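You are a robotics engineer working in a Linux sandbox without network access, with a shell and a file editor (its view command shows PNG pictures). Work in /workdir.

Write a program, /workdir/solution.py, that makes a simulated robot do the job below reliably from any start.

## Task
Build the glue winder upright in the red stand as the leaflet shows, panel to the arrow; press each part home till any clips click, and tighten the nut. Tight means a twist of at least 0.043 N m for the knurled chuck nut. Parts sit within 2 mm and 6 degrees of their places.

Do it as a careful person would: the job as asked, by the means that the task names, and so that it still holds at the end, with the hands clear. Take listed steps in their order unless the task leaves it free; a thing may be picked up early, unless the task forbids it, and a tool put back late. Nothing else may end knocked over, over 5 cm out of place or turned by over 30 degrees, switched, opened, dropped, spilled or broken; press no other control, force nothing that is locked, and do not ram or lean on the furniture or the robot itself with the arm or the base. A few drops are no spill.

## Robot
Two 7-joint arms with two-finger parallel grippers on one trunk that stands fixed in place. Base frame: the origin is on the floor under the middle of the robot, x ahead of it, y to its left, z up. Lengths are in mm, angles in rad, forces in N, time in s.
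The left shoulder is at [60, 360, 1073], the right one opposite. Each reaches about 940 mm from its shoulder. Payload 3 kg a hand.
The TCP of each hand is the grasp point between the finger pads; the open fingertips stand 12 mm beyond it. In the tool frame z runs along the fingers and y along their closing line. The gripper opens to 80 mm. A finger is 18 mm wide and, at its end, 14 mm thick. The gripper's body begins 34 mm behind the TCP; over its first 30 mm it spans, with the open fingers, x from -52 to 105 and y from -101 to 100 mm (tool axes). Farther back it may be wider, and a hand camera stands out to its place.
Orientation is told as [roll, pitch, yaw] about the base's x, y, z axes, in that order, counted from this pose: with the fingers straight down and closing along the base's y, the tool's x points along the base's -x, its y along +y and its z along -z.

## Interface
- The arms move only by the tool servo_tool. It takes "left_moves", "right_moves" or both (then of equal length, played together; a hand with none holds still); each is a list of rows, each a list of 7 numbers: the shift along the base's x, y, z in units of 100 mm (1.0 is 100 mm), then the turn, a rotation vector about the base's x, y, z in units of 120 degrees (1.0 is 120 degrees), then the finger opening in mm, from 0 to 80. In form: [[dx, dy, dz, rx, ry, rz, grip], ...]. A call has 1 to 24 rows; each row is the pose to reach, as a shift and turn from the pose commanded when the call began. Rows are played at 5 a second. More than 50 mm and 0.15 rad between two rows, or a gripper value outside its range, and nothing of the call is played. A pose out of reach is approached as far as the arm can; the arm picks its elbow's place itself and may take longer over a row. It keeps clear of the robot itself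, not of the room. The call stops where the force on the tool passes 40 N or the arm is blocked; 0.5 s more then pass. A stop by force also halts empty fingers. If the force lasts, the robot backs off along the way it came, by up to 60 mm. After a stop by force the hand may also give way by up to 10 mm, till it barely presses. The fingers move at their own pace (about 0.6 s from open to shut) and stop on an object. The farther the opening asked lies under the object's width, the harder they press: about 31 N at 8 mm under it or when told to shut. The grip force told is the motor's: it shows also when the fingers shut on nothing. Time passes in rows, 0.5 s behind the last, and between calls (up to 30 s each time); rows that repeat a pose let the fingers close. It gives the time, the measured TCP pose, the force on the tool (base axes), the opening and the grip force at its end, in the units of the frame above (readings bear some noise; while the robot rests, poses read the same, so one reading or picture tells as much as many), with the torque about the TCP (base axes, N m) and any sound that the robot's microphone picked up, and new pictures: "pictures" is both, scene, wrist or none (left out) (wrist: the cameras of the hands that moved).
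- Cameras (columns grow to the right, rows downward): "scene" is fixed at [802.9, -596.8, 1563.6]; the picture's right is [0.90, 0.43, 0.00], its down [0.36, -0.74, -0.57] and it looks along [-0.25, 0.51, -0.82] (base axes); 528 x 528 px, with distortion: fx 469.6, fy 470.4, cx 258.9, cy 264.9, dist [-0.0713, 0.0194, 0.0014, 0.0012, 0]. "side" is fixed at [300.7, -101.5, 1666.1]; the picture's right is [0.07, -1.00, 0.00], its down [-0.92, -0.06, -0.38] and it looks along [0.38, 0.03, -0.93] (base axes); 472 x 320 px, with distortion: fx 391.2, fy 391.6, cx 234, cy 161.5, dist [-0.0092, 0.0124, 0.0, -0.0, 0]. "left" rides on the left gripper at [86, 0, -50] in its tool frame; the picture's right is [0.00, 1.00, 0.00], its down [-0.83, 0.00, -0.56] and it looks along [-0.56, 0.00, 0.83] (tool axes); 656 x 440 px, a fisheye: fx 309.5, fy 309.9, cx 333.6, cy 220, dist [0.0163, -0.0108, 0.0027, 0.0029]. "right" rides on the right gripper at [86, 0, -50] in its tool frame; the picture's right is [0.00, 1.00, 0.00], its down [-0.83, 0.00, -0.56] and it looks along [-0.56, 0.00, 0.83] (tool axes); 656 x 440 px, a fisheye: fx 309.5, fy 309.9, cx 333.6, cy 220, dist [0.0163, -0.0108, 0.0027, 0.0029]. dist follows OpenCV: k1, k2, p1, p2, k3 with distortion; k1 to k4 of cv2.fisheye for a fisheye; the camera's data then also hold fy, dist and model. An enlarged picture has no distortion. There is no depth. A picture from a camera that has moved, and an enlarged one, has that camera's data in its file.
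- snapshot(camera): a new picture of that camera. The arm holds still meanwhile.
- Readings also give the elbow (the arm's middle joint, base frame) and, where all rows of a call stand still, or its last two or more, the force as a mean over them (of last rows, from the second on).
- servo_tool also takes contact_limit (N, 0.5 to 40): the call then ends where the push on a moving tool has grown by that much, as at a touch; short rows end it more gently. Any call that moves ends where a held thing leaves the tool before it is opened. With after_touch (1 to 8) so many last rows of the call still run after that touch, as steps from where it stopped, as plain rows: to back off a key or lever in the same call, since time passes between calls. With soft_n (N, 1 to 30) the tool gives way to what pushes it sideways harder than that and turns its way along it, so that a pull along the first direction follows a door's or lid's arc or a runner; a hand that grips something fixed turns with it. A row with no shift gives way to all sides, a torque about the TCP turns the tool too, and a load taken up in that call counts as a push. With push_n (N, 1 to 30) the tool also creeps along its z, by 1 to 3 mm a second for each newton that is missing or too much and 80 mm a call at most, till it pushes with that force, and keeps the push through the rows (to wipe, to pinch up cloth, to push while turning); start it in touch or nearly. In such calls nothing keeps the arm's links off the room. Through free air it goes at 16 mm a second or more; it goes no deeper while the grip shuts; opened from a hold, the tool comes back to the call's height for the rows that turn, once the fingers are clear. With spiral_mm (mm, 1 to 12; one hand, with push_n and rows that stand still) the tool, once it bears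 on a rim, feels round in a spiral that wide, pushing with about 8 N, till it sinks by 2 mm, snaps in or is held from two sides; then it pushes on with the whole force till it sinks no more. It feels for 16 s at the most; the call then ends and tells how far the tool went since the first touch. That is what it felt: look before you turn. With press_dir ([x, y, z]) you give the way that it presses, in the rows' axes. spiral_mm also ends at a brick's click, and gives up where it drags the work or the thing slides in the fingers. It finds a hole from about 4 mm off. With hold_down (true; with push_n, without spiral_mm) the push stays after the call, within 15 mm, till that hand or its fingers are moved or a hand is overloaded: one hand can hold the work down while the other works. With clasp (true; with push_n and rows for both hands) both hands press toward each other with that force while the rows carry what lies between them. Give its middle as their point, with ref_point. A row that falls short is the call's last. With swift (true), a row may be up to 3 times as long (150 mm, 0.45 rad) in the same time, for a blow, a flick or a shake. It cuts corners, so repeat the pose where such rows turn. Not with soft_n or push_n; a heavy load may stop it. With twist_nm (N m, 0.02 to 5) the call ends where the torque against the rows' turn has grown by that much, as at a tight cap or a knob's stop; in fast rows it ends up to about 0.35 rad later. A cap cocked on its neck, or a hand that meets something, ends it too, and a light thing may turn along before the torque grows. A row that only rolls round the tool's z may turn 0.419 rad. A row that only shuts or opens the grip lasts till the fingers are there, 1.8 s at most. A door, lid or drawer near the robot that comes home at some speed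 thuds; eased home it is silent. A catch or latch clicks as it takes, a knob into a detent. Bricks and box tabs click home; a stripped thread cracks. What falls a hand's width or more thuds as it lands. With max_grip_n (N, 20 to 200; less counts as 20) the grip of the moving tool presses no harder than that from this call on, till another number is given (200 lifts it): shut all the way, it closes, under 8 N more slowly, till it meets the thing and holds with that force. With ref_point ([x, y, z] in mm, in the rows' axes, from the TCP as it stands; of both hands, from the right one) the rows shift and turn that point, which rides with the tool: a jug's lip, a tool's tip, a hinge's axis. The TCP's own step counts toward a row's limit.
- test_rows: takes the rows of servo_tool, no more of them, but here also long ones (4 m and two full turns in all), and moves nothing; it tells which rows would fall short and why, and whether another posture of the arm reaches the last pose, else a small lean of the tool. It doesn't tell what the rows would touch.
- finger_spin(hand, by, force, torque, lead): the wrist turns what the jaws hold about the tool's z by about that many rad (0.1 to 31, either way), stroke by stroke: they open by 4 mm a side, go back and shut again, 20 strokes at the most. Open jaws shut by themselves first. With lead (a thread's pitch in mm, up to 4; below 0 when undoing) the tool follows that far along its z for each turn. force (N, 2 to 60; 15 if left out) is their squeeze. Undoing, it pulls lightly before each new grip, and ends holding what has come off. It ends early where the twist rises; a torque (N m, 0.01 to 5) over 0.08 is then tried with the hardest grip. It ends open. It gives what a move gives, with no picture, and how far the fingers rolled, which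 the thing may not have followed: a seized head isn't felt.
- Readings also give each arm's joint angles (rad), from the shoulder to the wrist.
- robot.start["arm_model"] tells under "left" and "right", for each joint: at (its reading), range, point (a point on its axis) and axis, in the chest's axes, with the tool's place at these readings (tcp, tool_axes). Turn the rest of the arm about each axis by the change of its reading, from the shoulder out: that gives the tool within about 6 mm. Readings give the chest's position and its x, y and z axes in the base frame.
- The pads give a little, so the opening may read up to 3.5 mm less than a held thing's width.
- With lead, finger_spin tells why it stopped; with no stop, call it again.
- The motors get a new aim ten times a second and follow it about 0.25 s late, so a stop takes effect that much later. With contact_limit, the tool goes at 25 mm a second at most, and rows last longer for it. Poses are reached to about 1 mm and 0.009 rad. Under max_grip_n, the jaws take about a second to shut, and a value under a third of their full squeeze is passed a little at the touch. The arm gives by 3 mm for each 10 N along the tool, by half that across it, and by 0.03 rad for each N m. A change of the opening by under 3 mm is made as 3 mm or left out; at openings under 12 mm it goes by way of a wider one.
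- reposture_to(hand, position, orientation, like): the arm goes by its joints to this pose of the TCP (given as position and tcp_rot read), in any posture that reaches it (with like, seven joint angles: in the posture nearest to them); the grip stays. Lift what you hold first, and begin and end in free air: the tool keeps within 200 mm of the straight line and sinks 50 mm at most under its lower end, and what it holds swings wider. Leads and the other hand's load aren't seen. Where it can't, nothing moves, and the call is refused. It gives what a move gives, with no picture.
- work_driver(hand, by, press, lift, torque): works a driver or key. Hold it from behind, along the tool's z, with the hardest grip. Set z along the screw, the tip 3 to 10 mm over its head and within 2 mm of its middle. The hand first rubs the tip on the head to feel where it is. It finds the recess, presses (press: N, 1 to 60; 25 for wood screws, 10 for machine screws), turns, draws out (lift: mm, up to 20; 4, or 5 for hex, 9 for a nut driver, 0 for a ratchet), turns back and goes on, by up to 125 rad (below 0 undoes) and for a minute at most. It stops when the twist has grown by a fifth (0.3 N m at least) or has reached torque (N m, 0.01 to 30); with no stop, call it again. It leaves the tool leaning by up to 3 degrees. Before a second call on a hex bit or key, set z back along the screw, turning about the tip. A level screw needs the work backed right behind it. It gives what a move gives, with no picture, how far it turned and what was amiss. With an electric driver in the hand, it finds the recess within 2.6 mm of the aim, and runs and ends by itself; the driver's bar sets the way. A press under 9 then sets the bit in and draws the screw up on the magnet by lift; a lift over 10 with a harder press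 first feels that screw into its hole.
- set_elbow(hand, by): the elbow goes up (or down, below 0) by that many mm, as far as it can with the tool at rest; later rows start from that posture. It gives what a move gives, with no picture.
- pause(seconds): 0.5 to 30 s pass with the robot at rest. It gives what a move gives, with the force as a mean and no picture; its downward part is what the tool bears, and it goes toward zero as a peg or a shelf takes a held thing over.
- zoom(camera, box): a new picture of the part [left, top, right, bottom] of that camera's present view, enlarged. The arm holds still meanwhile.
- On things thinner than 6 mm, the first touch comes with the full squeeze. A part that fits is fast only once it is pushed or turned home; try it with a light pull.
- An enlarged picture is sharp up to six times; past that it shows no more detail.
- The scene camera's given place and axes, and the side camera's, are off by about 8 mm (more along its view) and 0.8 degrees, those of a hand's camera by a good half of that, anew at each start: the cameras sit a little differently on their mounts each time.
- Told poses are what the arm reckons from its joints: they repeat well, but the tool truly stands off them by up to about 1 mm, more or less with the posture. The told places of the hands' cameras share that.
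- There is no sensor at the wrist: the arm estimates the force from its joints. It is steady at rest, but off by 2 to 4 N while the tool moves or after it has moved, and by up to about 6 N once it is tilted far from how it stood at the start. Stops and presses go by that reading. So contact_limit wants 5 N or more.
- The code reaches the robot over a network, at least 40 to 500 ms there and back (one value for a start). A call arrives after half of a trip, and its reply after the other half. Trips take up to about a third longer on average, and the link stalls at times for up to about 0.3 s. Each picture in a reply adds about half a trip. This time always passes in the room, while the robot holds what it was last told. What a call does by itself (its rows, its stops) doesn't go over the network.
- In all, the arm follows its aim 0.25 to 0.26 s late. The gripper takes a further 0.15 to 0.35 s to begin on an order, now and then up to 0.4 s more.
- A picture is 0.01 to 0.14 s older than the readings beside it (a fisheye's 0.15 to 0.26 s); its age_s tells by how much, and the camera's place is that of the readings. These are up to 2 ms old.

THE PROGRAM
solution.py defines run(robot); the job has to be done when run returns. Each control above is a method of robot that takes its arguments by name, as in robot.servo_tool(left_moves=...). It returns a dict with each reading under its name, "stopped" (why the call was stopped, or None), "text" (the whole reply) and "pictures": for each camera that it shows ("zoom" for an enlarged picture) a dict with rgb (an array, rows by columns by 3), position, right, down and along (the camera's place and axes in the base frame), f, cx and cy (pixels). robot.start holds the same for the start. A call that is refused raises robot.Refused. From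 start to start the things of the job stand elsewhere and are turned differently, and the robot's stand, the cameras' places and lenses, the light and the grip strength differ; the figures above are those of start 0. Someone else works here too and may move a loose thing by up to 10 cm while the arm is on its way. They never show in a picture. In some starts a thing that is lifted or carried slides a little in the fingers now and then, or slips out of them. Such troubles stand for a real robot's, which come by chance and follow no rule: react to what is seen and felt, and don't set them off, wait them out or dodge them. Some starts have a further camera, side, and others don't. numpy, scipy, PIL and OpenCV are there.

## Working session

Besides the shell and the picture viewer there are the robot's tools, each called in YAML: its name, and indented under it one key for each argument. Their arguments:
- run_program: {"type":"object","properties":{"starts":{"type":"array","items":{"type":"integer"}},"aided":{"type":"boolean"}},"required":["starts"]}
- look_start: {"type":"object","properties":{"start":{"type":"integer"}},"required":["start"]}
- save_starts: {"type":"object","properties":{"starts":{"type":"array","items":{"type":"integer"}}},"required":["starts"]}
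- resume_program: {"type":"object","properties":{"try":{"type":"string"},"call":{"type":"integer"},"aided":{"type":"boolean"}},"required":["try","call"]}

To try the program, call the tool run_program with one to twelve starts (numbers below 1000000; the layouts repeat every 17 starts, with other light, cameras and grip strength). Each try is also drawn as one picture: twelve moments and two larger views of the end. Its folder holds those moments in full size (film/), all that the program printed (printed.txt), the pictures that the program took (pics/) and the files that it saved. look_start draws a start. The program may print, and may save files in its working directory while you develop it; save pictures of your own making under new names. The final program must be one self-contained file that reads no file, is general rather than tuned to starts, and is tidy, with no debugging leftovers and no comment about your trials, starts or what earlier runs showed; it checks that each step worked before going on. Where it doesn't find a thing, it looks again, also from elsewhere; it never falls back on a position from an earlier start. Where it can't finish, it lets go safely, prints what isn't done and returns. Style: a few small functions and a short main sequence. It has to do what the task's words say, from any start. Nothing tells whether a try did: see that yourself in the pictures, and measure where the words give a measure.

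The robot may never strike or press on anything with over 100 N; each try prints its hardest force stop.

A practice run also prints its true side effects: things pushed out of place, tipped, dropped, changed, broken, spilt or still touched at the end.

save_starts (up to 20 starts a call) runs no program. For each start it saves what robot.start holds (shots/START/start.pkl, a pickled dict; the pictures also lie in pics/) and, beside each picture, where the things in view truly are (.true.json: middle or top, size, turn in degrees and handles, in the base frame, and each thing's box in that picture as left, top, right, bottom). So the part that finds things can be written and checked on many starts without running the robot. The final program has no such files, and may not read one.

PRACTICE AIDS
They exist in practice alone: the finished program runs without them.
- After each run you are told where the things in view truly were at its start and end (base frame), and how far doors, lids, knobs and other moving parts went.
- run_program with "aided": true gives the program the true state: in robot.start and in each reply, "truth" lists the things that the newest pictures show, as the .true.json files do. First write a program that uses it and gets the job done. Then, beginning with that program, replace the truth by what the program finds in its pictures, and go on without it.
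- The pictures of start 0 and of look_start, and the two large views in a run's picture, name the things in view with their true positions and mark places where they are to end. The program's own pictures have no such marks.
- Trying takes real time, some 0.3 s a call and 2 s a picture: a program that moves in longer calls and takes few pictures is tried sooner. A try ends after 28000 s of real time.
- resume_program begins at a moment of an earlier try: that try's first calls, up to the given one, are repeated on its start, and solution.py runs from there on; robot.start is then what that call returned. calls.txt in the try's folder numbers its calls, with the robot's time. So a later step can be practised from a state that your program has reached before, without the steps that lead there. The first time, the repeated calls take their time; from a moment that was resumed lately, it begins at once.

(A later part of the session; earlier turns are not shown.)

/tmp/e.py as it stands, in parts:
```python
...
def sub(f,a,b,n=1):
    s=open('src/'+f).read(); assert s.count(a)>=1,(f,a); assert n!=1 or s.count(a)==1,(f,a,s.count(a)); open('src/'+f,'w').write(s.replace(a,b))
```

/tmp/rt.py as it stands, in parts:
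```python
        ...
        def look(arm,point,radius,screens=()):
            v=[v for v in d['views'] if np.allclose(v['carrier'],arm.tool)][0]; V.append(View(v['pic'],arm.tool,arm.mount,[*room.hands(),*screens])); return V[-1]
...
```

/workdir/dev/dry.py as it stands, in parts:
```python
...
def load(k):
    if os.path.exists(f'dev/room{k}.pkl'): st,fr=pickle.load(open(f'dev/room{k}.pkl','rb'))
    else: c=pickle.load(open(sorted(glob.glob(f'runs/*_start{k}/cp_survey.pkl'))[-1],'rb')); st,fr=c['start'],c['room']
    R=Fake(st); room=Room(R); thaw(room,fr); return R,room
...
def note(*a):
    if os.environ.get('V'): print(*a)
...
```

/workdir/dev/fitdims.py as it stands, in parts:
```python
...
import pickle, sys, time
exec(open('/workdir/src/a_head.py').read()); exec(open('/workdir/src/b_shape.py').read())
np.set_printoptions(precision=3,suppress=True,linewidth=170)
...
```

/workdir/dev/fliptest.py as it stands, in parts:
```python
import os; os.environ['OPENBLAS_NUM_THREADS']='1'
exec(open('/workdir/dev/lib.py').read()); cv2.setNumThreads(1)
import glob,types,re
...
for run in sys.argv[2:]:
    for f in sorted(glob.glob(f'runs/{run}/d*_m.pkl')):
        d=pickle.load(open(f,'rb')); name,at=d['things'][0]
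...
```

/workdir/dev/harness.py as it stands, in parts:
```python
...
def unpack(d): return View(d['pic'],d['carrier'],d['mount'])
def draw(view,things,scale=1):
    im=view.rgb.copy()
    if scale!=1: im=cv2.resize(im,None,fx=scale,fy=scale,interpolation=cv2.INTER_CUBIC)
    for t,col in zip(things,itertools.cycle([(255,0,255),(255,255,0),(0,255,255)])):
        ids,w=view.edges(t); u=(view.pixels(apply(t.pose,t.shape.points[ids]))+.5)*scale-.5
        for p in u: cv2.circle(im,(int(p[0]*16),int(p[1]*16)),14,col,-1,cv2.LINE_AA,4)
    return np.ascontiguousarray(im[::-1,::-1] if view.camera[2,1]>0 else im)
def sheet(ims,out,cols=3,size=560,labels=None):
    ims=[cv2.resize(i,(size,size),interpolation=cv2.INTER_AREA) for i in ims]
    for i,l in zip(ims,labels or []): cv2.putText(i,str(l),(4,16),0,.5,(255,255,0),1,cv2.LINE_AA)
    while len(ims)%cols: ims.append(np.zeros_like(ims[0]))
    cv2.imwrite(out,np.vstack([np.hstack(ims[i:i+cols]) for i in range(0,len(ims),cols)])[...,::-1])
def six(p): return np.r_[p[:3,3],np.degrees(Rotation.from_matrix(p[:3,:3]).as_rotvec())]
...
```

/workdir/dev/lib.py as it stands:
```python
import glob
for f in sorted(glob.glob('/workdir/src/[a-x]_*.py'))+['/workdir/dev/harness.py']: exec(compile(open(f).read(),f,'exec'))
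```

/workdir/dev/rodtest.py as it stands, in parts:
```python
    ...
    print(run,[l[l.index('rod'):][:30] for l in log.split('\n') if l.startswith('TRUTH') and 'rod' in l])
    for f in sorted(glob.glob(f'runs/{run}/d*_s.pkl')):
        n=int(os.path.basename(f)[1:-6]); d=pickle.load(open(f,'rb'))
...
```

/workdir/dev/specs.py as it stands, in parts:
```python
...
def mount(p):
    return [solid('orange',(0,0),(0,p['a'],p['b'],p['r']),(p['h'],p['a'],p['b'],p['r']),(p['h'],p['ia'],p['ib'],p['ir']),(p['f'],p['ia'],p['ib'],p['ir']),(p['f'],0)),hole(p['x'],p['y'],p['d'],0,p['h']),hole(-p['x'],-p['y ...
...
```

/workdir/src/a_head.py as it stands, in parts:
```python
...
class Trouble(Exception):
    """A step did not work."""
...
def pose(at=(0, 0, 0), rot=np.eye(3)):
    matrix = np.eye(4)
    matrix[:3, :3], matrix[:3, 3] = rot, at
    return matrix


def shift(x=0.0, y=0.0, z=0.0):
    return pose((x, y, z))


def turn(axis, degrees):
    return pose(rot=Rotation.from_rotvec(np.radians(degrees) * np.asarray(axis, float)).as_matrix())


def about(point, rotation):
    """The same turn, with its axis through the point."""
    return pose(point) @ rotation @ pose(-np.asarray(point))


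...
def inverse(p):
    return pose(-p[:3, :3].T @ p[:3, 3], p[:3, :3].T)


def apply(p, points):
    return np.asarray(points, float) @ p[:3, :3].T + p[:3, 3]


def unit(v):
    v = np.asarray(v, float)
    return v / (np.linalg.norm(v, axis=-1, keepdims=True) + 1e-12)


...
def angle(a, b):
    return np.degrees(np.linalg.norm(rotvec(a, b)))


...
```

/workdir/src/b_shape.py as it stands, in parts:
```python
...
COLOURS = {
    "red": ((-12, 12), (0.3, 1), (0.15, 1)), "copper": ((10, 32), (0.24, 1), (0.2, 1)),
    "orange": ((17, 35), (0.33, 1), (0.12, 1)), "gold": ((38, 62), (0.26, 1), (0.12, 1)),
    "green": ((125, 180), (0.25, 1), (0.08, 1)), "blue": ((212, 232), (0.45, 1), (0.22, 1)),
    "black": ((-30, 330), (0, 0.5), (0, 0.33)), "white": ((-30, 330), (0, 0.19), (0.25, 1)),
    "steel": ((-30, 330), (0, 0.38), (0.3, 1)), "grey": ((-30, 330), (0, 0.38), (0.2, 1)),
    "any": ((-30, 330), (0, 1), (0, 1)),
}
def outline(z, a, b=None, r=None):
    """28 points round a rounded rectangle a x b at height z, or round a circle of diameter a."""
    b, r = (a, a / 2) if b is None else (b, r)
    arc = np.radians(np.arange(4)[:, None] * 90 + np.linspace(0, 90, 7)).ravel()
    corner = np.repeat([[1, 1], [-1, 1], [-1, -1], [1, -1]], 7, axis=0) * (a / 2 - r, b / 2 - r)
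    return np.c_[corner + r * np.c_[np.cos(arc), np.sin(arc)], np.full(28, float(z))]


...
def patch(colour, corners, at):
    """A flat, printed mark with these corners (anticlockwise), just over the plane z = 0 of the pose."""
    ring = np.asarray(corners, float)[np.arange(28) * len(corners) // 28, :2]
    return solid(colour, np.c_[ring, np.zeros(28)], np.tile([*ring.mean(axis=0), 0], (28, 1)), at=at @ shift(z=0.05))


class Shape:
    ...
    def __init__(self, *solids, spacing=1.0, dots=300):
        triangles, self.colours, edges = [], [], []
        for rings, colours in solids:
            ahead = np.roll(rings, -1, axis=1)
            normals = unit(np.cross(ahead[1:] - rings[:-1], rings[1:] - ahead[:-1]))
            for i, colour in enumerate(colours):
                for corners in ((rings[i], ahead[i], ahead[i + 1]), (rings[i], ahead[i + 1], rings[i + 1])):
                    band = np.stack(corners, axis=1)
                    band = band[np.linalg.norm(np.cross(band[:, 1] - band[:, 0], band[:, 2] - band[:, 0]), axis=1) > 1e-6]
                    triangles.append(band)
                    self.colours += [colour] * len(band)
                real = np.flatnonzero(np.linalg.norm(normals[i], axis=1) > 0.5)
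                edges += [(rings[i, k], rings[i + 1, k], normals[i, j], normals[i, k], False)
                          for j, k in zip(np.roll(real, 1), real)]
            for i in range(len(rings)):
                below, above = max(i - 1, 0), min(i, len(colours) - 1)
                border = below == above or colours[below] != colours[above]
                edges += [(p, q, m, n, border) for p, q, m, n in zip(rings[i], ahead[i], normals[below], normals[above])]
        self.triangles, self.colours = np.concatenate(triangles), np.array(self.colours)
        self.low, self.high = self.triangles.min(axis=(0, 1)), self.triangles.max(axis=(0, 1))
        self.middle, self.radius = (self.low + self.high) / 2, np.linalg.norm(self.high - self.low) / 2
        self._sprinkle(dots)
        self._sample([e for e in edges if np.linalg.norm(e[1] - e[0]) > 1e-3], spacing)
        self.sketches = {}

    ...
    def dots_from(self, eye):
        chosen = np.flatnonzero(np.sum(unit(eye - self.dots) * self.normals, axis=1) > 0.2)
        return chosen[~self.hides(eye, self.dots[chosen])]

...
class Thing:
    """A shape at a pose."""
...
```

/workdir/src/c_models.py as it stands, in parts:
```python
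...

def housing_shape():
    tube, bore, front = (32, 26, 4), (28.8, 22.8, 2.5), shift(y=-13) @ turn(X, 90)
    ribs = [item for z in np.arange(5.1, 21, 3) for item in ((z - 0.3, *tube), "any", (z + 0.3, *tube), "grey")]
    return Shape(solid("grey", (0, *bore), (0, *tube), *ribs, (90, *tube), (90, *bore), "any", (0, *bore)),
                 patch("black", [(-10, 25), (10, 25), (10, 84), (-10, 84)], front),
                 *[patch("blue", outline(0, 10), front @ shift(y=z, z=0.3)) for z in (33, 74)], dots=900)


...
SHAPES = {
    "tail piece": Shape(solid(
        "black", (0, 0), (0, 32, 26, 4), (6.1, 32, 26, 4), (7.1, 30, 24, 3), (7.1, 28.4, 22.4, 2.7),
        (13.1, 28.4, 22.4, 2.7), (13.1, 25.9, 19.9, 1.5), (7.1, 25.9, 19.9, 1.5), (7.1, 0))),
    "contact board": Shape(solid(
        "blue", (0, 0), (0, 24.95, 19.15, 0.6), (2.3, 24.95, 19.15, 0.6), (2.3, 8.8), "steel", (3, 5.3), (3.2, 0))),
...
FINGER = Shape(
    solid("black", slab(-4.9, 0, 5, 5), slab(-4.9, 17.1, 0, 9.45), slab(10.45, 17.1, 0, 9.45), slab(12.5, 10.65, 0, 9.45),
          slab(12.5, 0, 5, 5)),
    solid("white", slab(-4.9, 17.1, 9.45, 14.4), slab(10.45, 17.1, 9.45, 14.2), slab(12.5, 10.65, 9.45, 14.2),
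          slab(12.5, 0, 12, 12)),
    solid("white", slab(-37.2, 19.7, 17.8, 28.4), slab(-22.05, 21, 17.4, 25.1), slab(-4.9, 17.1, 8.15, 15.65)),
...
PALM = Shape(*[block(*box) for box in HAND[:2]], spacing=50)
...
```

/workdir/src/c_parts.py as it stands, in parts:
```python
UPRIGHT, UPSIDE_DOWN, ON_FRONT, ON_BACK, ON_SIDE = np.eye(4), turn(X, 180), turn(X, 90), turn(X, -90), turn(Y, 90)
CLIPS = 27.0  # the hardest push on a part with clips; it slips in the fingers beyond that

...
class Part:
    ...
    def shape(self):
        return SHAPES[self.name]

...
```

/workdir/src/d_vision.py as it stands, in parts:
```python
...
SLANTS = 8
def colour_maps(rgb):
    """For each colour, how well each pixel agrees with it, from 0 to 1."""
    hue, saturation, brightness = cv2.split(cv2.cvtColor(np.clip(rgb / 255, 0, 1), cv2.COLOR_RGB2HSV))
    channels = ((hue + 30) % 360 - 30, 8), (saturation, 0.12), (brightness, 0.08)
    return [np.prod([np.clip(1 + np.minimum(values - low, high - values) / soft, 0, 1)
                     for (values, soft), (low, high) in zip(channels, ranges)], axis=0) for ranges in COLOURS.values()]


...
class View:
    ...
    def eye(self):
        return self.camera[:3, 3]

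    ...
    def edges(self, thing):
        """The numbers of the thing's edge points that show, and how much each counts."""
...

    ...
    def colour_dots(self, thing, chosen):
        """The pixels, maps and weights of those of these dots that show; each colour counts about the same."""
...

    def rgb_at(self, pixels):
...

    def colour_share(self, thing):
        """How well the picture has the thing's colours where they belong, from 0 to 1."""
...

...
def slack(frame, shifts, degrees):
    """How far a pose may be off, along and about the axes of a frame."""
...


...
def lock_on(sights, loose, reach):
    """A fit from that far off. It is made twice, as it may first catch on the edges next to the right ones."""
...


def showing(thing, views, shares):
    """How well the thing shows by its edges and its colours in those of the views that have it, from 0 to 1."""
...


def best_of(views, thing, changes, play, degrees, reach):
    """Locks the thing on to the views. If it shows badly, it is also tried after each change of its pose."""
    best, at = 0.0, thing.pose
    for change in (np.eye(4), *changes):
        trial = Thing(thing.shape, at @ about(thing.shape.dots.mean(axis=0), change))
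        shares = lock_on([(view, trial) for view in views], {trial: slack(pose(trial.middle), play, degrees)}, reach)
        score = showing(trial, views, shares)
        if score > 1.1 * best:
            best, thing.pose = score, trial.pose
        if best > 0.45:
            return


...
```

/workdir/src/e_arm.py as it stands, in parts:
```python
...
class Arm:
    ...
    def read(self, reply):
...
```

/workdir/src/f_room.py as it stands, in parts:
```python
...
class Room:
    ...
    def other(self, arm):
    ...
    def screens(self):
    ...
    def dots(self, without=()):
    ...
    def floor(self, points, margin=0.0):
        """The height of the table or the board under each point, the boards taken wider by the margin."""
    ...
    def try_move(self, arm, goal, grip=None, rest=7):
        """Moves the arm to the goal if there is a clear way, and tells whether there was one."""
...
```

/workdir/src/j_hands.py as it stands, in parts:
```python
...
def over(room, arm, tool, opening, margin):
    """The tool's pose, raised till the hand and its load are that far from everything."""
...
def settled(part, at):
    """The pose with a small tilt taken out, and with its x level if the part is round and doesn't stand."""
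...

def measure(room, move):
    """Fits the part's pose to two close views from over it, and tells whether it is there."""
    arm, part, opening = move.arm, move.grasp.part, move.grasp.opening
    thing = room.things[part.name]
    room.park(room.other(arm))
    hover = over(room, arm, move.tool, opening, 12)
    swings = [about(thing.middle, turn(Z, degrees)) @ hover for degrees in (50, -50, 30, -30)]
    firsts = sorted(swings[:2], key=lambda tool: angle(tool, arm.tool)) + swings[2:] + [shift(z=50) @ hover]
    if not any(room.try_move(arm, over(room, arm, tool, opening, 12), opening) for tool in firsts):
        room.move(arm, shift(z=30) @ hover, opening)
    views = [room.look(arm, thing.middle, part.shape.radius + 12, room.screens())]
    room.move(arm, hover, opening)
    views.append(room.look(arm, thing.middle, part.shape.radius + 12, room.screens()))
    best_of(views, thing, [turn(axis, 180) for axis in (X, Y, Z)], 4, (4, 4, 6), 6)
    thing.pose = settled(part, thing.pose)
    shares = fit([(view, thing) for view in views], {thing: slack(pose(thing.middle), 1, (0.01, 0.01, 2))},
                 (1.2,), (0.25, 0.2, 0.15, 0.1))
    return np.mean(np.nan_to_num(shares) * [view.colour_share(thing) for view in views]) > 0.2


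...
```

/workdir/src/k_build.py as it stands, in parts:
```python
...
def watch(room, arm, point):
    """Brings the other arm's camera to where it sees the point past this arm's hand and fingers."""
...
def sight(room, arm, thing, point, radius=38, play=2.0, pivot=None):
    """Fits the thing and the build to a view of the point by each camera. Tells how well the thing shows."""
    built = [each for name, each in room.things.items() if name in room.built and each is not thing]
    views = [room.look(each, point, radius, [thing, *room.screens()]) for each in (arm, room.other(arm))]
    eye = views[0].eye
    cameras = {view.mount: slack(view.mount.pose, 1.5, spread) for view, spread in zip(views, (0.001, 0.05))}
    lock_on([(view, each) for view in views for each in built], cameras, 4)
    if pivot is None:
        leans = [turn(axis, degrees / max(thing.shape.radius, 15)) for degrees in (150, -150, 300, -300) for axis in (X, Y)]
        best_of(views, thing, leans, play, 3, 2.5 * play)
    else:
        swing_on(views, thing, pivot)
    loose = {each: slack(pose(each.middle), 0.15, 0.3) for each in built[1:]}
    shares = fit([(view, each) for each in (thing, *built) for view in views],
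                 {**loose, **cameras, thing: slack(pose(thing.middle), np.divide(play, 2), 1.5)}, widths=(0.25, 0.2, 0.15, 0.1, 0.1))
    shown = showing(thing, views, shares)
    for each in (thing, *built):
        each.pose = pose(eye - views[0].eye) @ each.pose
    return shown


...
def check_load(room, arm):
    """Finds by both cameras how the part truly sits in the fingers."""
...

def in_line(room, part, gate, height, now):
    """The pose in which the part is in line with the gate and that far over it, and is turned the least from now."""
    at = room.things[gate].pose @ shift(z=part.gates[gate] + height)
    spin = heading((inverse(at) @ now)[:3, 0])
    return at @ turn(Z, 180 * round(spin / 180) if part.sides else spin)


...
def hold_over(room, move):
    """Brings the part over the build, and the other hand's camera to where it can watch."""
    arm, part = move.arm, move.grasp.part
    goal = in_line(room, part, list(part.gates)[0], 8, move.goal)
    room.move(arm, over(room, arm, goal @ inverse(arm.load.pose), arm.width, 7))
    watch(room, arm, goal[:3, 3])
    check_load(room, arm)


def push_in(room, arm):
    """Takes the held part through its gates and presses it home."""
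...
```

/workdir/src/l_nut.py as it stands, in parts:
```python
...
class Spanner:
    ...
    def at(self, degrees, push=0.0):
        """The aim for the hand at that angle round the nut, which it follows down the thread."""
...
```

```bash
cd /workdir; cat > dev/fliph.py <<'EOF'
import os; os.environ['OPENBLAS_NUM_THREADS']='1'
exec(open('/workdir/dev/lib.py').read()); cv2.setNumThreads(1)
import glob,types,re
for run in sys.argv[1:]:
    for f in sorted(glob.glob(f'runs/{run}/d*_m.pkl')):
        d=pickle.load(open(f,'rb')); name,at=d['things'][0]
        if name!='housing': continue
        views=[unpack(v) for v in d['views']]; w=[w for t,w in d['arms'] if np.allclose(t,views[1].carrier)][0]
        for v in views: v.screens=[Thing(FINGER,v.carrier@turn(Z,a)@shift(y=w/2)) for a in(0,180)]
        sh=SHAPES[name]; r=[]
        for ch in (np.eye(4),turn(X,180),turn(Y,180),turn(Z,180)):
            t=Thing(sh,at@about(sh.dots.mean(axis=0),ch)); s=lock_on([(v,t) for v in views],{t:slack(pose(t.middle),4,(4,4,6))},6)
            sc=showing(t,views,s); L=sum(v.edges(t)[1].sum() for v in views)
            r.append('%.2f(e%.2f c%.2f) L%4d ev%4d'%(sc,np.nanmean(s),np.mean([v.colour_share(t) for v in views]),L,(sc-.15)*L))
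        print(run,f[-9:-6],'z%.1f y%.1f'%(at[2,2],at[2,1]),' | '.join(r),flush=True)
EOF
(timeout 500 python3 dev/fliph.py 039_start51 039_start47 039_start50 039_start49 038_start39 038_start40 > /tmp/f1.txt 2>&1 & timeout 500 python3 dev/fliph.py 038_start41 038_start42 038_start46 038_start48 029_start0 029_start19 029_start21 029_start26 029_start35 029_start37 > /tmp/f2.txt 2>&1; wait); cat /tmp/f1.txt /tmp/f2.txt
```

```text
039_start51 068 z-0.0 y1.0 0.28(e0.28 c0.99) L1054 ev 136 | 0.07(e0.12 c0.59) L1396 ev-106 | 0.21(e0.21 c1.00) L1167 ev  66 | 0.18(e0.27 c0.68) L1374 ev  45
039_start51 368 z0.0 y1.0 0.35(e0.35 c0.98) L1294 ev 253 | 0.21(e0.37 c0.57) L1494 ev  85 | 0.35(e0.36 c0.98) L1274 ev 260 | 0.17(e0.31 c0.56) L1515 ev  36
039_start51 372 z-0.0 y1.0 0.41(e0.41 c1.00) L 907 ev 232 | 0.14(e0.27 c0.52) L1292 ev -10 | 0.24(e0.24 c1.00) L1071 ev 100 | 0.21(e0.41 c0.50) L1280 ev  70
039_start51 393 z1.0 y0.0 0.36(e0.41 c0.87) L1280 ev 274 | 0.25(e0.31 c0.81) L1522 ev 155 | 0.31(e0.34 c0.91) L1301 ev 206 | 0.34(e0.38 c0.89) L1501 ev 286
039_start47 364 z0.0 y1.0 0.42(e0.42 c0.99) L1280 ev 344 | 0.17(e0.31 c0.56) L1522 ev  33 | 0.34(e0.35 c0.99) L1301 ev 249 | 0.20(e0.37 c0.54) L1501 ev  72
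039_start50 378 z-0.0 y1.0 0.47(e0.47 c1.00) L1206 ev 383 | 0.21(e0.29 c0.71) L1498 ev  88 | 0.33(e0.33 c1.00) L1286 ev 226 | 0.27(e0.40 c0.68) L1427 ev 169
039_start50 395 z0.0 y1.0 0.49(e0.49 c1.00) L 915 ev 315 | 0.07(e0.12 c0.62) L1109 ev -84 | 0.23(e0.23 c1.00) L 914 ev  74 | 0.19(e0.28 c0.68) L1135 ev  45
038_start39 322 z0.0 y1.0 0.58(e0.58 c1.00) L 923 ev 399 | 0.13(e0.23 c0.57) L1110 ev -22 | 0.27(e0.27 c1.00) L 917 ev 114 | 0.28(e0.47 c0.60) L1144 ev 154
038_start40 364 z0.0 y1.0 0.35(e0.35 c1.00) L1274 ev 250 | 0.14(e0.25 c0.57) L1515 ev -16 | 0.28(e0.28 c1.00) L1294 ev 172 | 0.16(e0.28 c0.57) L1494 ev  12
038_start42 377 z-0.0 y1.0 0.59(e0.59 c1.00) L1307 ev 572 | 0.19(e0.31 c0.61) L1508 ev  59 | 0.36(e0.36 c1.00) L1288 ev 272 | 0.27(e0.50 c0.54) L1528 ev 182
038_start42 395 z0.0 y1.0 0.46(e0.47 c0.99) L1273 ev 398 | 0.18(e0.33 c0.55) L1515 ev  52 | 0.38(e0.38 c0.99) L1294 ev 300 | 0.21(e0.40 c0.53) L1494 ev  95
038_start46 355 z-0.0 y1.0 0.62(e0.63 c0.98) L1165 ev 547 | 0.15(e0.31 c0.48) L1271 ev   2 | 0.35(e0.36 c0.98) L1108 ev 220 | 0.26(e0.53 c0.49) L1386 ev 156
038_start46 366 z-0.0 y1.0 0.65(e0.66 c0.98) L1187 ev 597 | 0.09(e0.19 c0.49) L1382 ev -81 | 0.36(e0.36 c0.98) L1159 ev 238 | 0.28(e0.56 c0.50) L1402 ev 182
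038_start46 379 z-0.0 y1.0 0.48(e0.49 c0.98) L1189 ev 393 | 0.11(e0.22 c0.49) L1373 ev -56 | 0.25(e0.26 c0.97) L1152 ev 114 | 0.21(e0.42 c0.50) L1407 ev  81
038_start46 393 z1.0 y0.0 0.21(e0.30 c0.71) L1246 ev  76 | 0.11(e0.16 c0.69) L1362 ev -52 | 0.14(e0.20 c0.70) L1442 ev -15 | 0.20(e0.28 c0.71) L1356 ev  63
029_start0 339 z-0.0 y1.0 0.42(e0.43 c1.00) L1422 ev 390 | 0.13(e0.24 c0.54) L1634 ev -37 | 0.28(e0.28 c1.00) L1421 ev 187 | 0.20(e0.36 c0.55) L1643 ev  83
029_start0 357 z-0.0 y1.0 0.01(e0.01 c1.00) L 920 ev-130 | 0.01(e0.01 c0.49) L1134 ev-163 | 0.01(e0.01 c1.00) L 906 ev-122 | 0.00(e0.01 c0.50) L1140 ev-166
029_start0 368 z-0.0 y1.0 0.57(e0.57 c1.00) L1187 ev 493 | 0.14(e0.21 c0.68) L1371 ev  -9 | 0.16(e0.16 c1.00) L1155 ev  14 | 0.35(e0.48 c0.73) L1407 ev 283
029_start0 385 z-0.0 y1.0 0.43(e0.43 c1.00) L 912 ev 259 | 0.09(e0.17 c0.49) L1101 ev -70 | 0.18(e0.18 c1.00) L 918 ev  28 | 0.17(e0.35 c0.49) L1132 ev  24
029_start0 390 z0.0 y1.0 0.29(e0.29 c1.00) L 903 ev 125 | 0.04(e0.08 c0.49) L1126 ev-127 | 0.23(e0.23 c1.00) L 905 ev  75 | 0.19(e0.37 c0.50) L1131 ev  42
029_start0 396 z-0.0 y1.0 0.40(e0.40 c1.00) L 928 ev 235 | 0.06(e0.12 c0.49) L1136 ev-102 | 0.18(e0.18 c1.00) L 924 ev  24 | 0.16(e0.32 c0.49) L1143 ev   9
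029_start0 401 z-0.0 y1.0 0.36(e0.36 c1.00) L 909 ev 188 | 0.06(e0.12 c0.50) L1125 ev-102 | 0.13(e0.13 c1.00) L 896 ev -22 | 0.18(e0.34 c0.53) L1129 ev  34
029_start0 407 z-0.0 y1.0 0.31(e0.31 c1.00) L 909 ev 146 | 0.07(e0.14 c0.49) L1127 ev -92 | 0.16(e0.16 c1.00) L 919 ev   7 | 0.12(e0.25 c0.50) L1128 ev -28
029_start0 412 z-0.0 y1.0 0.37(e0.37 c1.00) L 910 ev 198 | 0.06(e0.12 c0.49) L1126 ev-100 | 0.12(e0.12 c1.00) L 904 ev -23 | 0.17(e0.33 c0.53) L1129 ev  28
029_start0 418 z-0.0 y1.0 0.31(e0.31 c1.00) L 929 ev 150 | 0.07(e0.15 c0.49) L1110 ev -86 | 0.16(e0.16 c1.00) L 926 ev  11 | 0.12(e0.25 c0.50) L1133 ev -31
029_start0 423 z-0.0 y1.0 0.56(e0.56 c1.00) L 911 ev 373 | 0.06(e0.11 c0.49) L1128 ev-106 | 0.26(e0.26 c1.00) L 906 ev 102 | 0.24(e0.45 c0.53) L1130 ev 101
029_start0 429 z-0.0 y1.0 0.41(e0.41 c1.00) L 910 ev 233 | 0.08(e0.16 c0.49) L1113 ev -80 | 0.19(e0.19 c1.00) L 914 ev  37 | 0.17(e0.34 c0.50) L1130 ev  21
029_start35 411 z-0.0 y1.0 0.56(e0.56 c1.00) L1185 ev 481 | 0.19(e0.30 c0.61) L1424 ev  53 | 0.10(e0.10 c1.00) L1204 ev -62 | 0.30(e0.47 c0.63) L1406 ev 204
029_start35 429 z0.0 y1.0 0.38(e0.38 c1.00) L 904 ev 206 | 0.06(e0.12 c0.48) L1061 ev -98 | 0.19(e0.19 c1.00) L 885 ev  31 | 0.10(e0.20 c0.52) L1123 ev -54
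029_start37 122 z-0.0 y1.0 0.62(e0.62 c1.00) L 902 ev 428 | 0.11(e0.23 c0.48) L1062 ev -41 | 0.32(e0.32 c1.00) L 881 ev 146 | 0.21(e0.42 c0.51) L1111 ev  72
```

```bash
cd /workdir; cat > dev/raw.py <<'EOF'
exec(open('/workdir/dev/lib.py').read())
import glob
ims=[];labs=[]
for a in sys.argv[1:]:
    run,n=a.split(':'); f=glob.glob(f'runs/{run}/d{n}_*.pkl')[0]; d=pickle.load(open(f,'rb'))
    for v in d['views']:
        v=unpack(v); ims.append(draw(v,[])); labs.append(a)
sheet(ims,'/tmp/a.jpg',cols=4,size=480,labels=labs)
EOF
timeout 100 python3 dev/raw.py 039_start51:393 038_start46:393 039_start51:368 039_start51:372; grep -n -A12 "^housing" runs/039_start51/log.txt | grep -v home_in | cut -c1-220 | head -50
```

```text
4:housing right 90/105 stopover [ 601.7  -178.83  753.5    87.75  -23.51  -23.51] []
5- measure housing True moved [-0.79  2.48 -0.68] 2.5 [ 778.59  -56.72  754.55   22.44 -115.21 -115.2 ] low 1.05 vs truth [-1.3   2.99 -1.62] yaw -158.0 tilt 93.0
6:housing right 90/105 stopover [ 601.7  -178.83  753.5    87.75  -23.51  -23.51] []
13-  width 31.7 of 32.0 29.6
18-TRUTH 
--
215:housing right 90/60 stopover [ 558.89 -195.69  740.15    0.      0.    -60.  ] []
216- measure housing True moved [ 0.88  1.49 -0.34] 180.0 [ 557.38 -255.49  753.27   29.62  110.37  110.38] low -0.23 vs truth [-0.09  1.46  0.1 ] yaw -30.0 tilt 90.0
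217:housing right 270/-60 stopover [ 557.89 -197.02  740.15    0.      0.    180.  ] []
218- measure housing True moved [-1.22  0.15 -0.26] 179.7 [ 601.03 -177.32  753.02   87.79  -23.33  -23.33] low -0.49 vs truth [-1.31  1.62 -0.16] yaw -30.0 tilt 90.0
219:housing right 90/60 stopover [ 558.89 -195.69  740.15    0.      0.    -60.  ] []
225-  width 31.7 of 32.0 30.2
232:housing right 90/0 last []
233- measure housing True moved [-11.47  -6.55  -0.65] 179.9 [ 547.45 -202.5   740.33    0.      0.    119.84] low 0.18 vs truth [-0.4   2.59  0.33] yaw -60.0 tilt 0.0
234:housing right 270/0 last []
237-  width 31.6 of 32.0 29.8
238- sight 403 moved [-0.26 -0.3  -0.23  0.19  0.15 -0.18] build [-1.09 -0.9  -0.87] in stand [ -0.95   0.53 136.2   -0.05   0.1    0.83] last [ -0.37   0.15 100.27  -0.13   0.55  -0.  ] 0.59
239- sight 406 moved [ 0.05  0.16  0.22  0.18 -0.02 -0.  ] build [0.48 0.16 0.13] in stand [ -0.24  -0.02 103.79   0.13   0.08   0.83] last [ -0.37   0.15 100.27  -0.13   0.55  -0.  ] 0.56
240-  peck gearbox [-0.37 -0.2  15.64 -0.08 -0.06  0.02] h -2.71 [ 1.8 -1.7  0. ]
241- sight 410 moved [-0.02 -0.02 -0.02  0.    0.03 -0.09] build [-0.36 -0.14 -0.06] in stand [ 0.36  0.86 78.83  0.64  0.75 -0.06] last [ -0.37   0.15 100.27  -0.13   0.55  -0.  ] 0.57
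242-  peck motor mount [-0.25 -0.42 11.21 -0.18 -0.09  0.02] h -2.69 [1.  0.3 1.2]
243- sight 414 moved [ 0.05  0.08  0.06  0.08 -0.06 -0.  ] build [ 0.22  0.01 -0.2 ] in stand [ 0.06  0.28 31.08 -0.02  0.   -0.06] last [ -0.37   0.15 100.27  -0.13   0.55  -0.  ] 0.55
244-  peck tail piece [-0.08  0.13 10.35 -0.06  0.07 -0.11] h -2.75 [-0.6 -0.8  0.1]
245-   press from 3.25
246-   press gone [ 0.   0.  -1.9] lag [0.06 0.86 0.85] [-0.7  0.   1.3] 31.6 0.1
```

View /tmp/a.jpg

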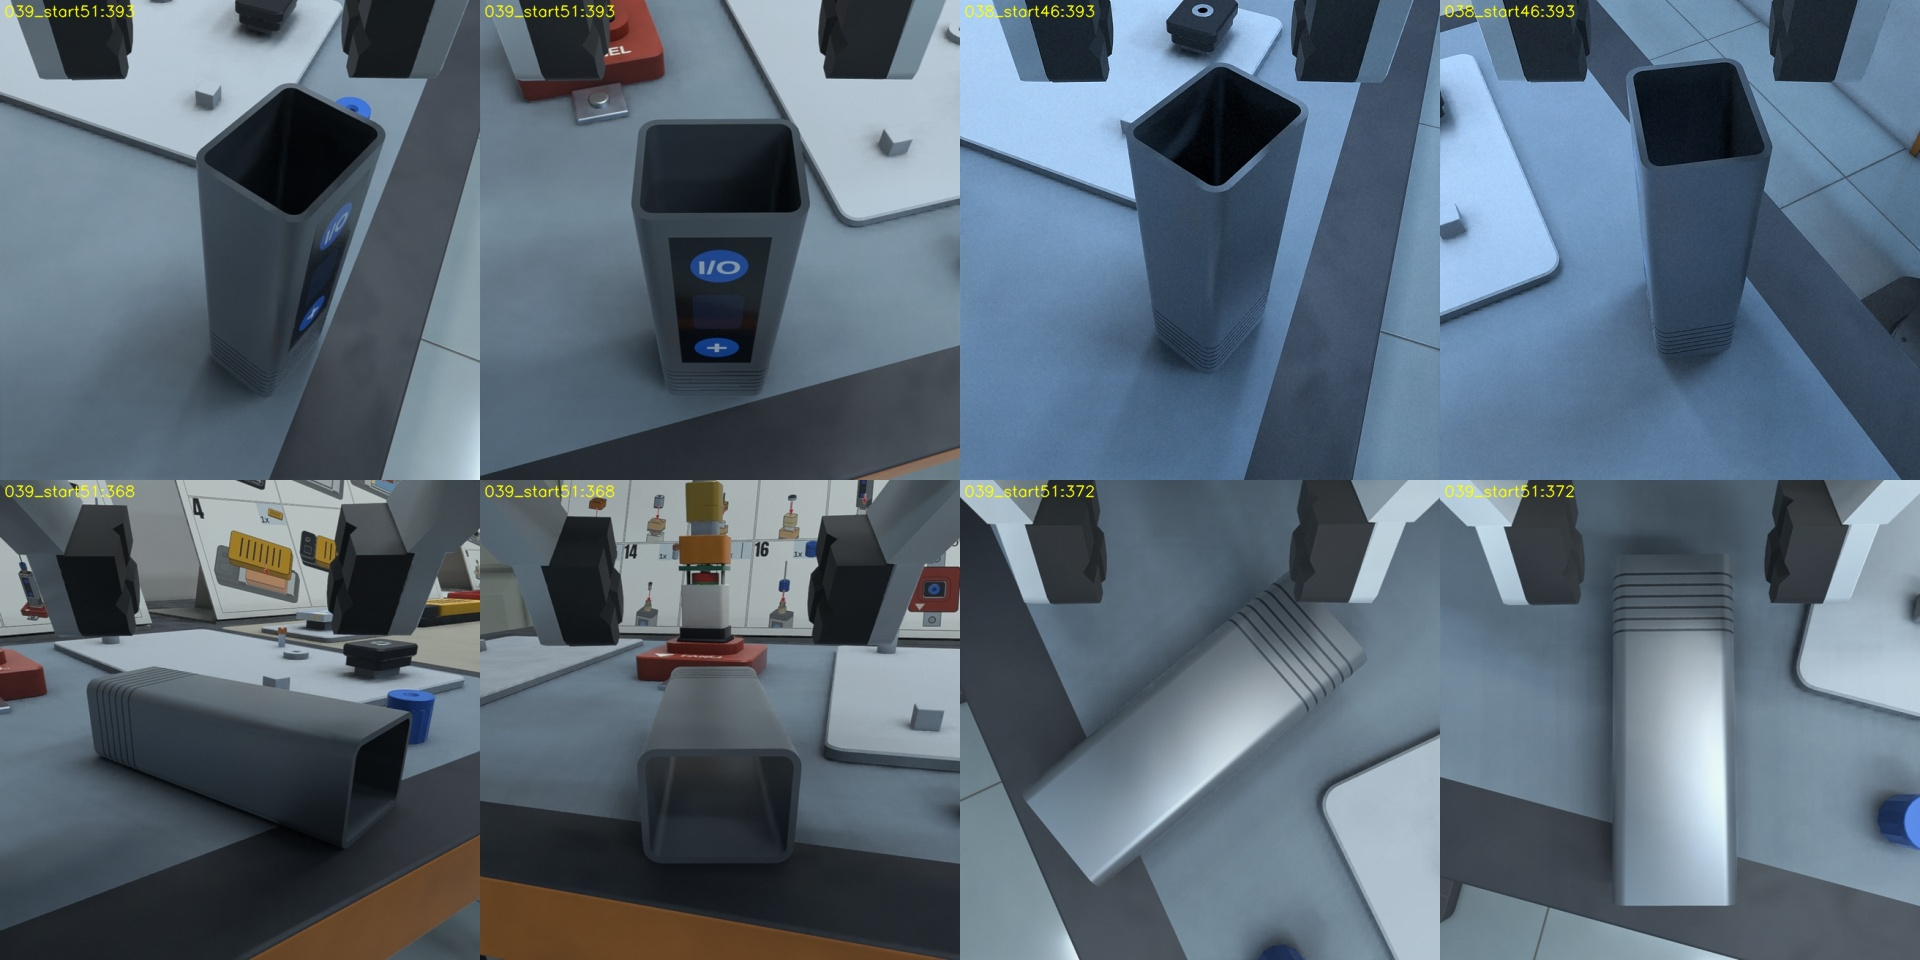

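```bash
cd /workdir; cp -r src src_1820; cat /tmp/e.py; cat > /tmp/p.py <<'EOF'
exec(open('/tmp/e.py').read())
sub('b_shape.py','''    "any": ((-30, 330), (0, 1), (0, 1)),''','''    "bare": ((-30, 330), (0, 0.38), (0, 1)), "any": ((-30, 330), (0, 1), (0, 1)),''')
sub('b_shape.py','''border = below == above or colours[below] != colours[above]''','''border = below == above and colours[below] != "bare" or colours[below] != colours[above]''')
sub('c_models.py','''def housing_shape():
''','''def housing_shape():
    """A ribbed tube with a panel. The bare spots behind its buttons tell its back from its front."""
''')
sub('c_models.py','''*[patch("blue", outline(0, 10), front @ shift(y=z, z=0.3)) for z in (33, 74)], dots=900)''','''*[patch(colour, outline(0, 10), turn(Z, side) @ front @ shift(y=z, z=0.3))
                   for colour, side in (("blue", 0), ("bare", 180)) for z in (33, 74)], dots=1200)''')
sub('c_models.py','''CLIPS = 27.0''','''FLIPS = [turn(axis, 180) for axis in (X, Y, Z)]
CLIPS = 27.0''')
sub('d_vision.py','''def best_of(views, thing, changes, play, degrees, reach):
    """Locks the thing on to the views. If it shows badly, it is also tried after each change of its pose."""
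    best, at = 0.0, thing.pose
    for change in (np.eye(4), *changes):
        trial = Thing(thing.shape, at @ about(thing.shape.dots.mean(axis=0), change))
        shares = lock_on([(view, trial) for view in views], {trial: slack(pose(trial.middle), play, degrees)}, reach)
        score = showing(trial, views, shares)
        if score > 1.1 * best:
            best, thing.pose = score, trial.pose
        if best > 0.45:
            return
''','''def best_of(views, thing, changes, play, degrees, reach, enough=1.0):
    """Locks the thing on to the views, and unless it shows well enough, also after each change of its pose.

    A change is kept only if clearly more of the pictures' edges then bear the thing out than would by chance."""
    needed, at = -np.inf, thing.pose
    for change in (np.eye(4), *changes):
        trial = Thing(thing.shape, at @ about(thing.shape.dots.mean(axis=0), change))
        shares = lock_on([(view, trial) for view in views], {trial: slack(pose(trial.middle), play, degrees)}, reach)
        score, length = showing(trial, views, shares), sum(view.edges(trial)[1].sum() for view in views)
        if (score - 0.15) * length > needed:
            needed, thing.pose = (1.1 * score - 0.14) * length, trial.pose
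            if score > enough:
                return
''')
sub('k_build.py','best_of(views, thing, leans, play, 3, 2.5 * play)','best_of(views, thing, leans, play, 3, 2.5 * play, enough=0.45)')
sub('k_build.py','''def in_line(room, part, gate, height, now):''','''def check_panel(room, arm):
    """Makes sure that the held housing has its ribs below and its panel on the side that is meant for the arrow."""
    held = arm.held()
    best_of([room.look(room.other(arm), apply(held.pose, 30 * Z), 55, room.screens())], held, FLIPS, 2, 2, 6)
    flip = inverse(arm.held().pose) @ held.pose
    note('  panel',six(flip))
    if angle(flip, np.eye(4)) > 90:
        arm.load.pose, arm.taken_from = arm.load.pose @ flip, arm.taken_from @ flip
        raise Trouble("the housing is the wrong way round")


def in_line(room, part, gate, height, now):''')
sub('k_build.py','''    watch(room, arm, goal[:3, 3])
    check_load(room, arm)
''','''    watch(room, arm, goal[:3, 3])
    check_load(room, arm)
    if part.name == "housing":
        check_panel(room, arm)
''')
sub('j_hands.py','''def measure(room, move):''','''def side_steps(arm, hover, point):
    """Poses from which the camera sees the point otherwise than from the hover pose, the best first."""
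    def cost(tool):
        rays = unit([apply(each, arm.mount[:3, 3]) - point for each in (hover, tool)])
        return max(28 - np.degrees(np.arccos(min(rays[0] @ rays[1], 1))), 0) + angle(tool, arm.tool) / 60

    swings = [(Z, degrees) for degrees in (50, -50, 30, -30)] + [(hover[:3, 1], degrees) for degrees in (25, -25)]
    return sorted([about(point, turn(*swing)) @ hover for swing in swings], key=cost) + [shift(z=50) @ hover]


def measure(room, move):''')
sub('j_hands.py','''    swings = [about(thing.middle, turn(Z, degrees)) @ hover for degrees in (50, -50, 30, -30)]
    firsts = sorted(swings[:2], key=lambda tool: angle(tool, arm.tool)) + swings[2:] + [shift(z=50) @ hover]
    if not any(room.try_move(arm, over(room, arm, tool, opening, 12), opening) for tool in firsts):
''','''    if not any(room.try_move(arm, over(room, arm, tool, opening, 12), opening) for tool in side_steps(arm, hover, thing.middle)):
''')
sub('j_hands.py','''[turn(axis, 180) for axis in (X, Y, Z)], 4, (4, 4, 6), 6)
    thing.pose = settled(part, thing.pose)
''','''FLIPS, 4, (4, 4, 6), 6)
    thing.pose = settled(part, thing.pose)
    thing.pose = shift(z=max(np.max(room.floor(thing.dots, -4) - thing.dots[:, 2]) - 1, 0)) @ thing.pose
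''')
EOF
python3 /tmp/p.py; ls /tmp/*.pkl; grep -n "best_of\|def \|=lambda" dev/dry.py | head -40
```

```text
import re
def sub(f,a,b,n=1):
    s=open('src/'+f).read(); assert s.count(a)>=1,(f,a); assert n!=1 or s.count(a)==1,(f,a,s.count(a)); open('src/'+f,'w').write(s.replace(a,b))
/tmp/bench1.pkl
/tmp/bench2.pkl
/tmp/fl1.pkl
/tmp/fl2.pkl
/tmp/rod.pkl
7:    def __init__(s,start):
11:    def put(s,k,tool,j):
13:    def reposture_to(s,hand,position,orientation,like):
16:    def servo_tool(s,**kw):
32:def load(k):
37:Room.look=lambda s,*a,**k: types.SimpleNamespace(colour_share=lambda t:1)
38:def lock_on(sights,loose,reach):
40:fit=lambda sights,*a,**k: np.ones(len(sights))
41:best_of=lambda views,thing,*a: lock_on(0,[thing],0)
42:sight=lambda *a,**k:.6
43:def press(arm,force,depth): arm.go(path(arm.aim,shift(z=DEPTH-depth)@arm.aim))
46:def grip(room,move):
49:def let_go(room,arm): arm.robot.held[arm.side]=0; return _let(room,arm)
50:def note(*a):
53:def stroke(s):
59:def sight_in_build(room,arm,part,thing):
64:def make_sure(room,arm,part): arm.clicked=not os.environ.get('NOCLICK'); return _ms(room,arm,part)
65:def dry(k):Traceback (most recent call last):
  File "/tmp/p.py", line 10, in <module>
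    sub('c_models.py','''CLIPS = 27.0''','''FLIPS = [turn(axis, 180) for axis in (X, Y, Z)]
    ~~~^^^^^^^^^^^^^^^^^^^^^^^^^^^^^^^^^^^^^^^^^^^^^^^^^^^^^^^^^^^^^^^^^^^^^^^^^^^^^^^^^^^^
    CLIPS = 27.0''')
    ^^^^^^^^^^^^^^^^
  File "<string>", line 3, in sub
AssertionError: ('c_models.py', 'CLIPS = 27.0')
```

```bash
cd /workdir; cat > dev/paneltest.py <<'EOF'
import os; os.environ['OPENBLAS_NUM_THREADS']='1'
exec(open('/workdir/dev/lib.py').read()); cv2.setNumThreads(1)
import glob,types,re
for run in sys.argv[1:]:
    for f in sorted(glob.glob(f'runs/{run}/d*_s.pkl')):
        d=pickle.load(open(f,'rb')); name,at=d['things'][0]
        if name!='housing': continue
        views=[unpack(v) for v in d['views']][1:]
        for v in views: v.screens=[Thing(FINGER,t@turn(Z,a)@shift(y=w/2)) for a in(0,180) for t,w in d['arms']]+[Thing(PALM,t) for t,w in d['arms']]
        sh=SHAPES[name]; r=[]
        for ch in (np.eye(4),*FLIPS):
            t=Thing(sh,at@about(sh.dots.mean(axis=0),ch)); s=lock_on([(v,t) for v in views],{t:slack(pose(t.middle),2,2)},6)
            sc=showing(t,views,s); L=sum(v.edges(t)[1].sum() for v in views)
            r.append('%.2f(e%.2f c%.2f) L%4d ev%4d'%(sc,np.nanmean(s),np.mean([v.colour_share(t) for v in views]),L,(sc-.15)*L))
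        print(run,f[-9:-6],' | '.join(r),flush=True); break
EOF
(timeout 500 python3 dev/fliph.py 039_start51 039_start47 039_start50 038_start46 029_start35 > /tmp/f1.txt 2>&1 & timeout 500 python3 dev/paneltest.py 039_start51 039_start47 039_start50 038_start39 038_start40 038_start42 038_start46 029_start0  029_start35 029_start37 > /tmp/f2.txt 2>&1; wait); cat /tmp/f1.txt /tmp/f2.txt
```

```text
039_start51 068 z-0.0 y1.0 0.28(e0.28 c0.99) L1045 ev 136 | 0.07(e0.12 c0.60) L1396 ev-105 | 0.21(e0.21 c0.99) L1156 ev  72 | 0.18(e0.27 c0.68) L1373 ev  45
039_start51 368 z0.0 y1.0 0.35(e0.35 c0.98) L1294 ev 256 | 0.20(e0.37 c0.55) L1494 ev  72 | 0.43(e0.44 c0.98) L1274 ev 353 | 0.17(e0.31 c0.55) L1515 ev  32
039_start51 372 z-0.0 y1.0 0.41(e0.41 c1.00) L 907 ev 235 | 0.13(e0.27 c0.49) L1292 ev -22 | 0.12(e0.12 c1.00) L 927 ev -25 | 0.20(e0.41 c0.49) L1280 ev  65
039_start51 393 z1.0 y0.0 0.32(e0.41 c0.77) L1280 ev 223 | 0.25(e0.31 c0.80) L1522 ev 153 | 0.26(e0.34 c0.79) L1301 ev 148 | 0.31(e0.36 c0.85) L1501 ev 243
039_start47 364 z0.0 y1.0 0.42(e0.42 c0.99) L1280 ev 345 | 0.17(e0.31 c0.56) L1522 ev  32 | 0.34(e0.35 c0.98) L1301 ev 248 | 0.19(e0.37 c0.53) L1501 ev  64
039_start50 378 z-0.0 y1.0 0.47(e0.47 c1.00) L1206 ev 383 | 0.20(e0.29 c0.69) L1498 ev  81 | 0.33(e0.33 c1.00) L1286 ev 226 | 0.27(e0.40 c0.68) L1427 ev 169
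039_start50 395 z0.0 y1.0 0.49(e0.49 c1.00) L 915 ev 315 | 0.07(e0.12 c0.62) L1109 ev -84 | 0.23(e0.23 c1.00) L 914 ev  74 | 0.19(e0.29 c0.66) L1135 ev  43
038_start46 355 z-0.0 y1.0 0.62(e0.63 c0.99) L1165 ev 549 | 0.12(e0.25 c0.48) L1314 ev -37 | 0.35(e0.36 c0.98) L1108 ev 221 | 0.26(e0.53 c0.48) L1386 ev 150
038_start46 366 z-0.0 y1.0 0.65(e0.66 c0.99) L1187 ev 599 | 0.12(e0.26 c0.47) L1343 ev -35 | 0.36(e0.36 c0.98) L1159 ev 239 | 0.28(e0.56 c0.49) L1402 ev 177
038_start46 379 z-0.0 y1.0 0.48(e0.49 c0.98) L1189 ev 394 | 0.09(e0.18 c0.48) L1356 ev -83 | 0.26(e0.26 c0.98) L1150 ev 122 | 0.20(e0.42 c0.49) L1407 ev  76
038_start46 393 z1.0 y0.0 0.20(e0.30 c0.67) L1246 ev  61 | 0.12(e0.17 c0.71) L1506 ev -46 | 0.13(e0.19 c0.65) L1425 ev -33 | 0.19(e0.27 c0.71) L1356 ev  58
029_start35 411 z-0.0 y1.0 0.56(e0.56 c1.00) L1185 ev 481 | 0.19(e0.30 c0.61) L1424 ev  53 | 0.10(e0.10 c1.00) L1204 ev -60 | 0.29(e0.47 c0.63) L1406 ev 202
029_start35 429 z0.0 y1.0 0.25(e0.25 c1.00) L 903 ev  90 | 0.05(e0.10 c0.48) L1071 ev-107 | 0.19(e0.19 c1.00) L 885 ev  33 | 0.10(e0.20 c0.50) L1123 ev -58
Traceback (most recent call last):
  File "/workdir/dev/paneltest.py", line 11, in <module>
    for ch in (np.eye(4),*FLIPS):
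                          ^^^^^
NameError: name 'FLIPS' is not defined. Did you mean: 'CLIPS'?
```

```bash
cd /workdir; python3 - <<'EOF'
s=open('/tmp/p.py').read()
i=s.index("sub('c_models.py','''CLIPS")
open('/tmp/p2.py','w').write("exec(open('/tmp/e.py').read())\n"+s[i:].replace("sub('c_models.py','''CLIPS","sub('c_parts.py','''CLIPS"))
EOF
python3 /tmp/p2.py; cat > /tmp/t.py <<'EOF'
exec(open('/workdir/dev/lib.py').read())
import glob
ims=[]
for f,ch in (('runs/039_start51/d393_m.pkl',FLIPS[2]),('runs/039_start51/d403_s.pkl',FLIPS[2])):
    d=pickle.load(open(f,'rb')); name,at=d['things'][0]; views=[unpack(v) for v in d['views']]; sh=SHAPES[name]
    t=Thing(sh,at@about(sh.dots.mean(axis=0),ch))
    for v in views:
        im=draw(v,[t],2); ims.append(im)
        px,l,w=v.colour_dots(t,sh.dots_from(apply(inverse(t.pose),v.eye))); m=np.array(colour_maps(v.rgb_at(px)[None]))[l-SLANTS,0,np.arange(len(px))]
        print({list(COLOURS)[k-SLANTS]:(int((l==k).sum()),round(float(m[l==k].mean()),2)) for k in set(l)})
sheet(ims,'/tmp/a.jpg',cols=2,size=760)
EOF
timeout 100 python3 /tmp/t.py;  timeout 400 python3 dev/paneltest.py 039_start51 039_start47 039_start50 038_start39 038_start40 038_start42 038_start46 029_start0  029_start35 029_start37
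```

```text
{'grey': (199, 0.9), 'any': (75, 1.0), 'blue': (5, 0.65), 'black': (46, 0.82)}
{'grey': (158, 0.67), 'any': (59, 1.0), 'blue': (9, 0.94), 'black': (57, 0.87)}
{'grey': (103, 0.79), 'any': (5, 1.0), 'blue': (4, 0.75), 'black': (35, 0.97)}
{'grey': (124, 0.77), 'any': (11, 1.0), 'blue': (4, 0.75), 'black': (17, 0.87)}
039_start51 403 0.52(e0.68 c0.76) L 467 ev 172 | 0.26(e0.44 c0.59) L 204 ev  22 | 0.56(e0.63 c0.89) L 139 ev  57 | 0.53(e0.63 c0.84) L 512 ev 193
039_start47 374 0.57(e0.66 c0.87) L 498 ev 209 | 0.74(e0.79 c0.94) L 132 ev  77 | 0.24(e0.43 c0.56) L 183 ev  16 | 0.57(e0.71 c0.80) L 458 ev 191
039_start50 405 0.53(e0.62 c0.86) L 498 ev 190 | 0.63(e0.70 c0.91) L 132 ev  63 | 0.31(e0.51 c0.61) L 191 ev  30 | 0.53(e0.67 c0.79) L 458 ev 174
038_start39 333 0.53(e0.62 c0.87) L 498 ev 191 | 0.41(e0.44 c0.94) L 125 ev  33 | 0.23(e0.39 c0.57) L 183 ev  13 | 0.54(e0.67 c0.80) L 459 ev 179
038_start40 373 0.54(e0.59 c0.92) L 499 ev 197 | 0.68(e0.74 c0.92) L 123 ev  65 | 0.20(e0.37 c0.52) L 183 ev   8 | 0.50(e0.64 c0.78) L 459 ev 162
038_start42 408 0.55(e0.64 c0.87) L 496 ev 200 | 0.70(e0.76 c0.93) L 130 ev  71 | 0.25(e0.41 c0.61) L 180 ev  18 | 0.56(e0.69 c0.80) L 457 ev 185
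038_start46 406 0.55(e0.63 c0.86) L 503 ev 199 | 0.63(e0.69 c0.92) L 134 ev  64 | 0.19(e0.37 c0.52) L 186 ev   8 | 0.54(e0.69 c0.79) L 461 ev 180
029_start35 438 0.56(e0.64 c0.87) L 498 ev 204 | 0.75(e0.79 c0.95) L 122 ev  72 | 0.30(e0.60 c0.50) L 173 ev  26 | 0.56(e0.70 c0.80) L 458 ev 187
```

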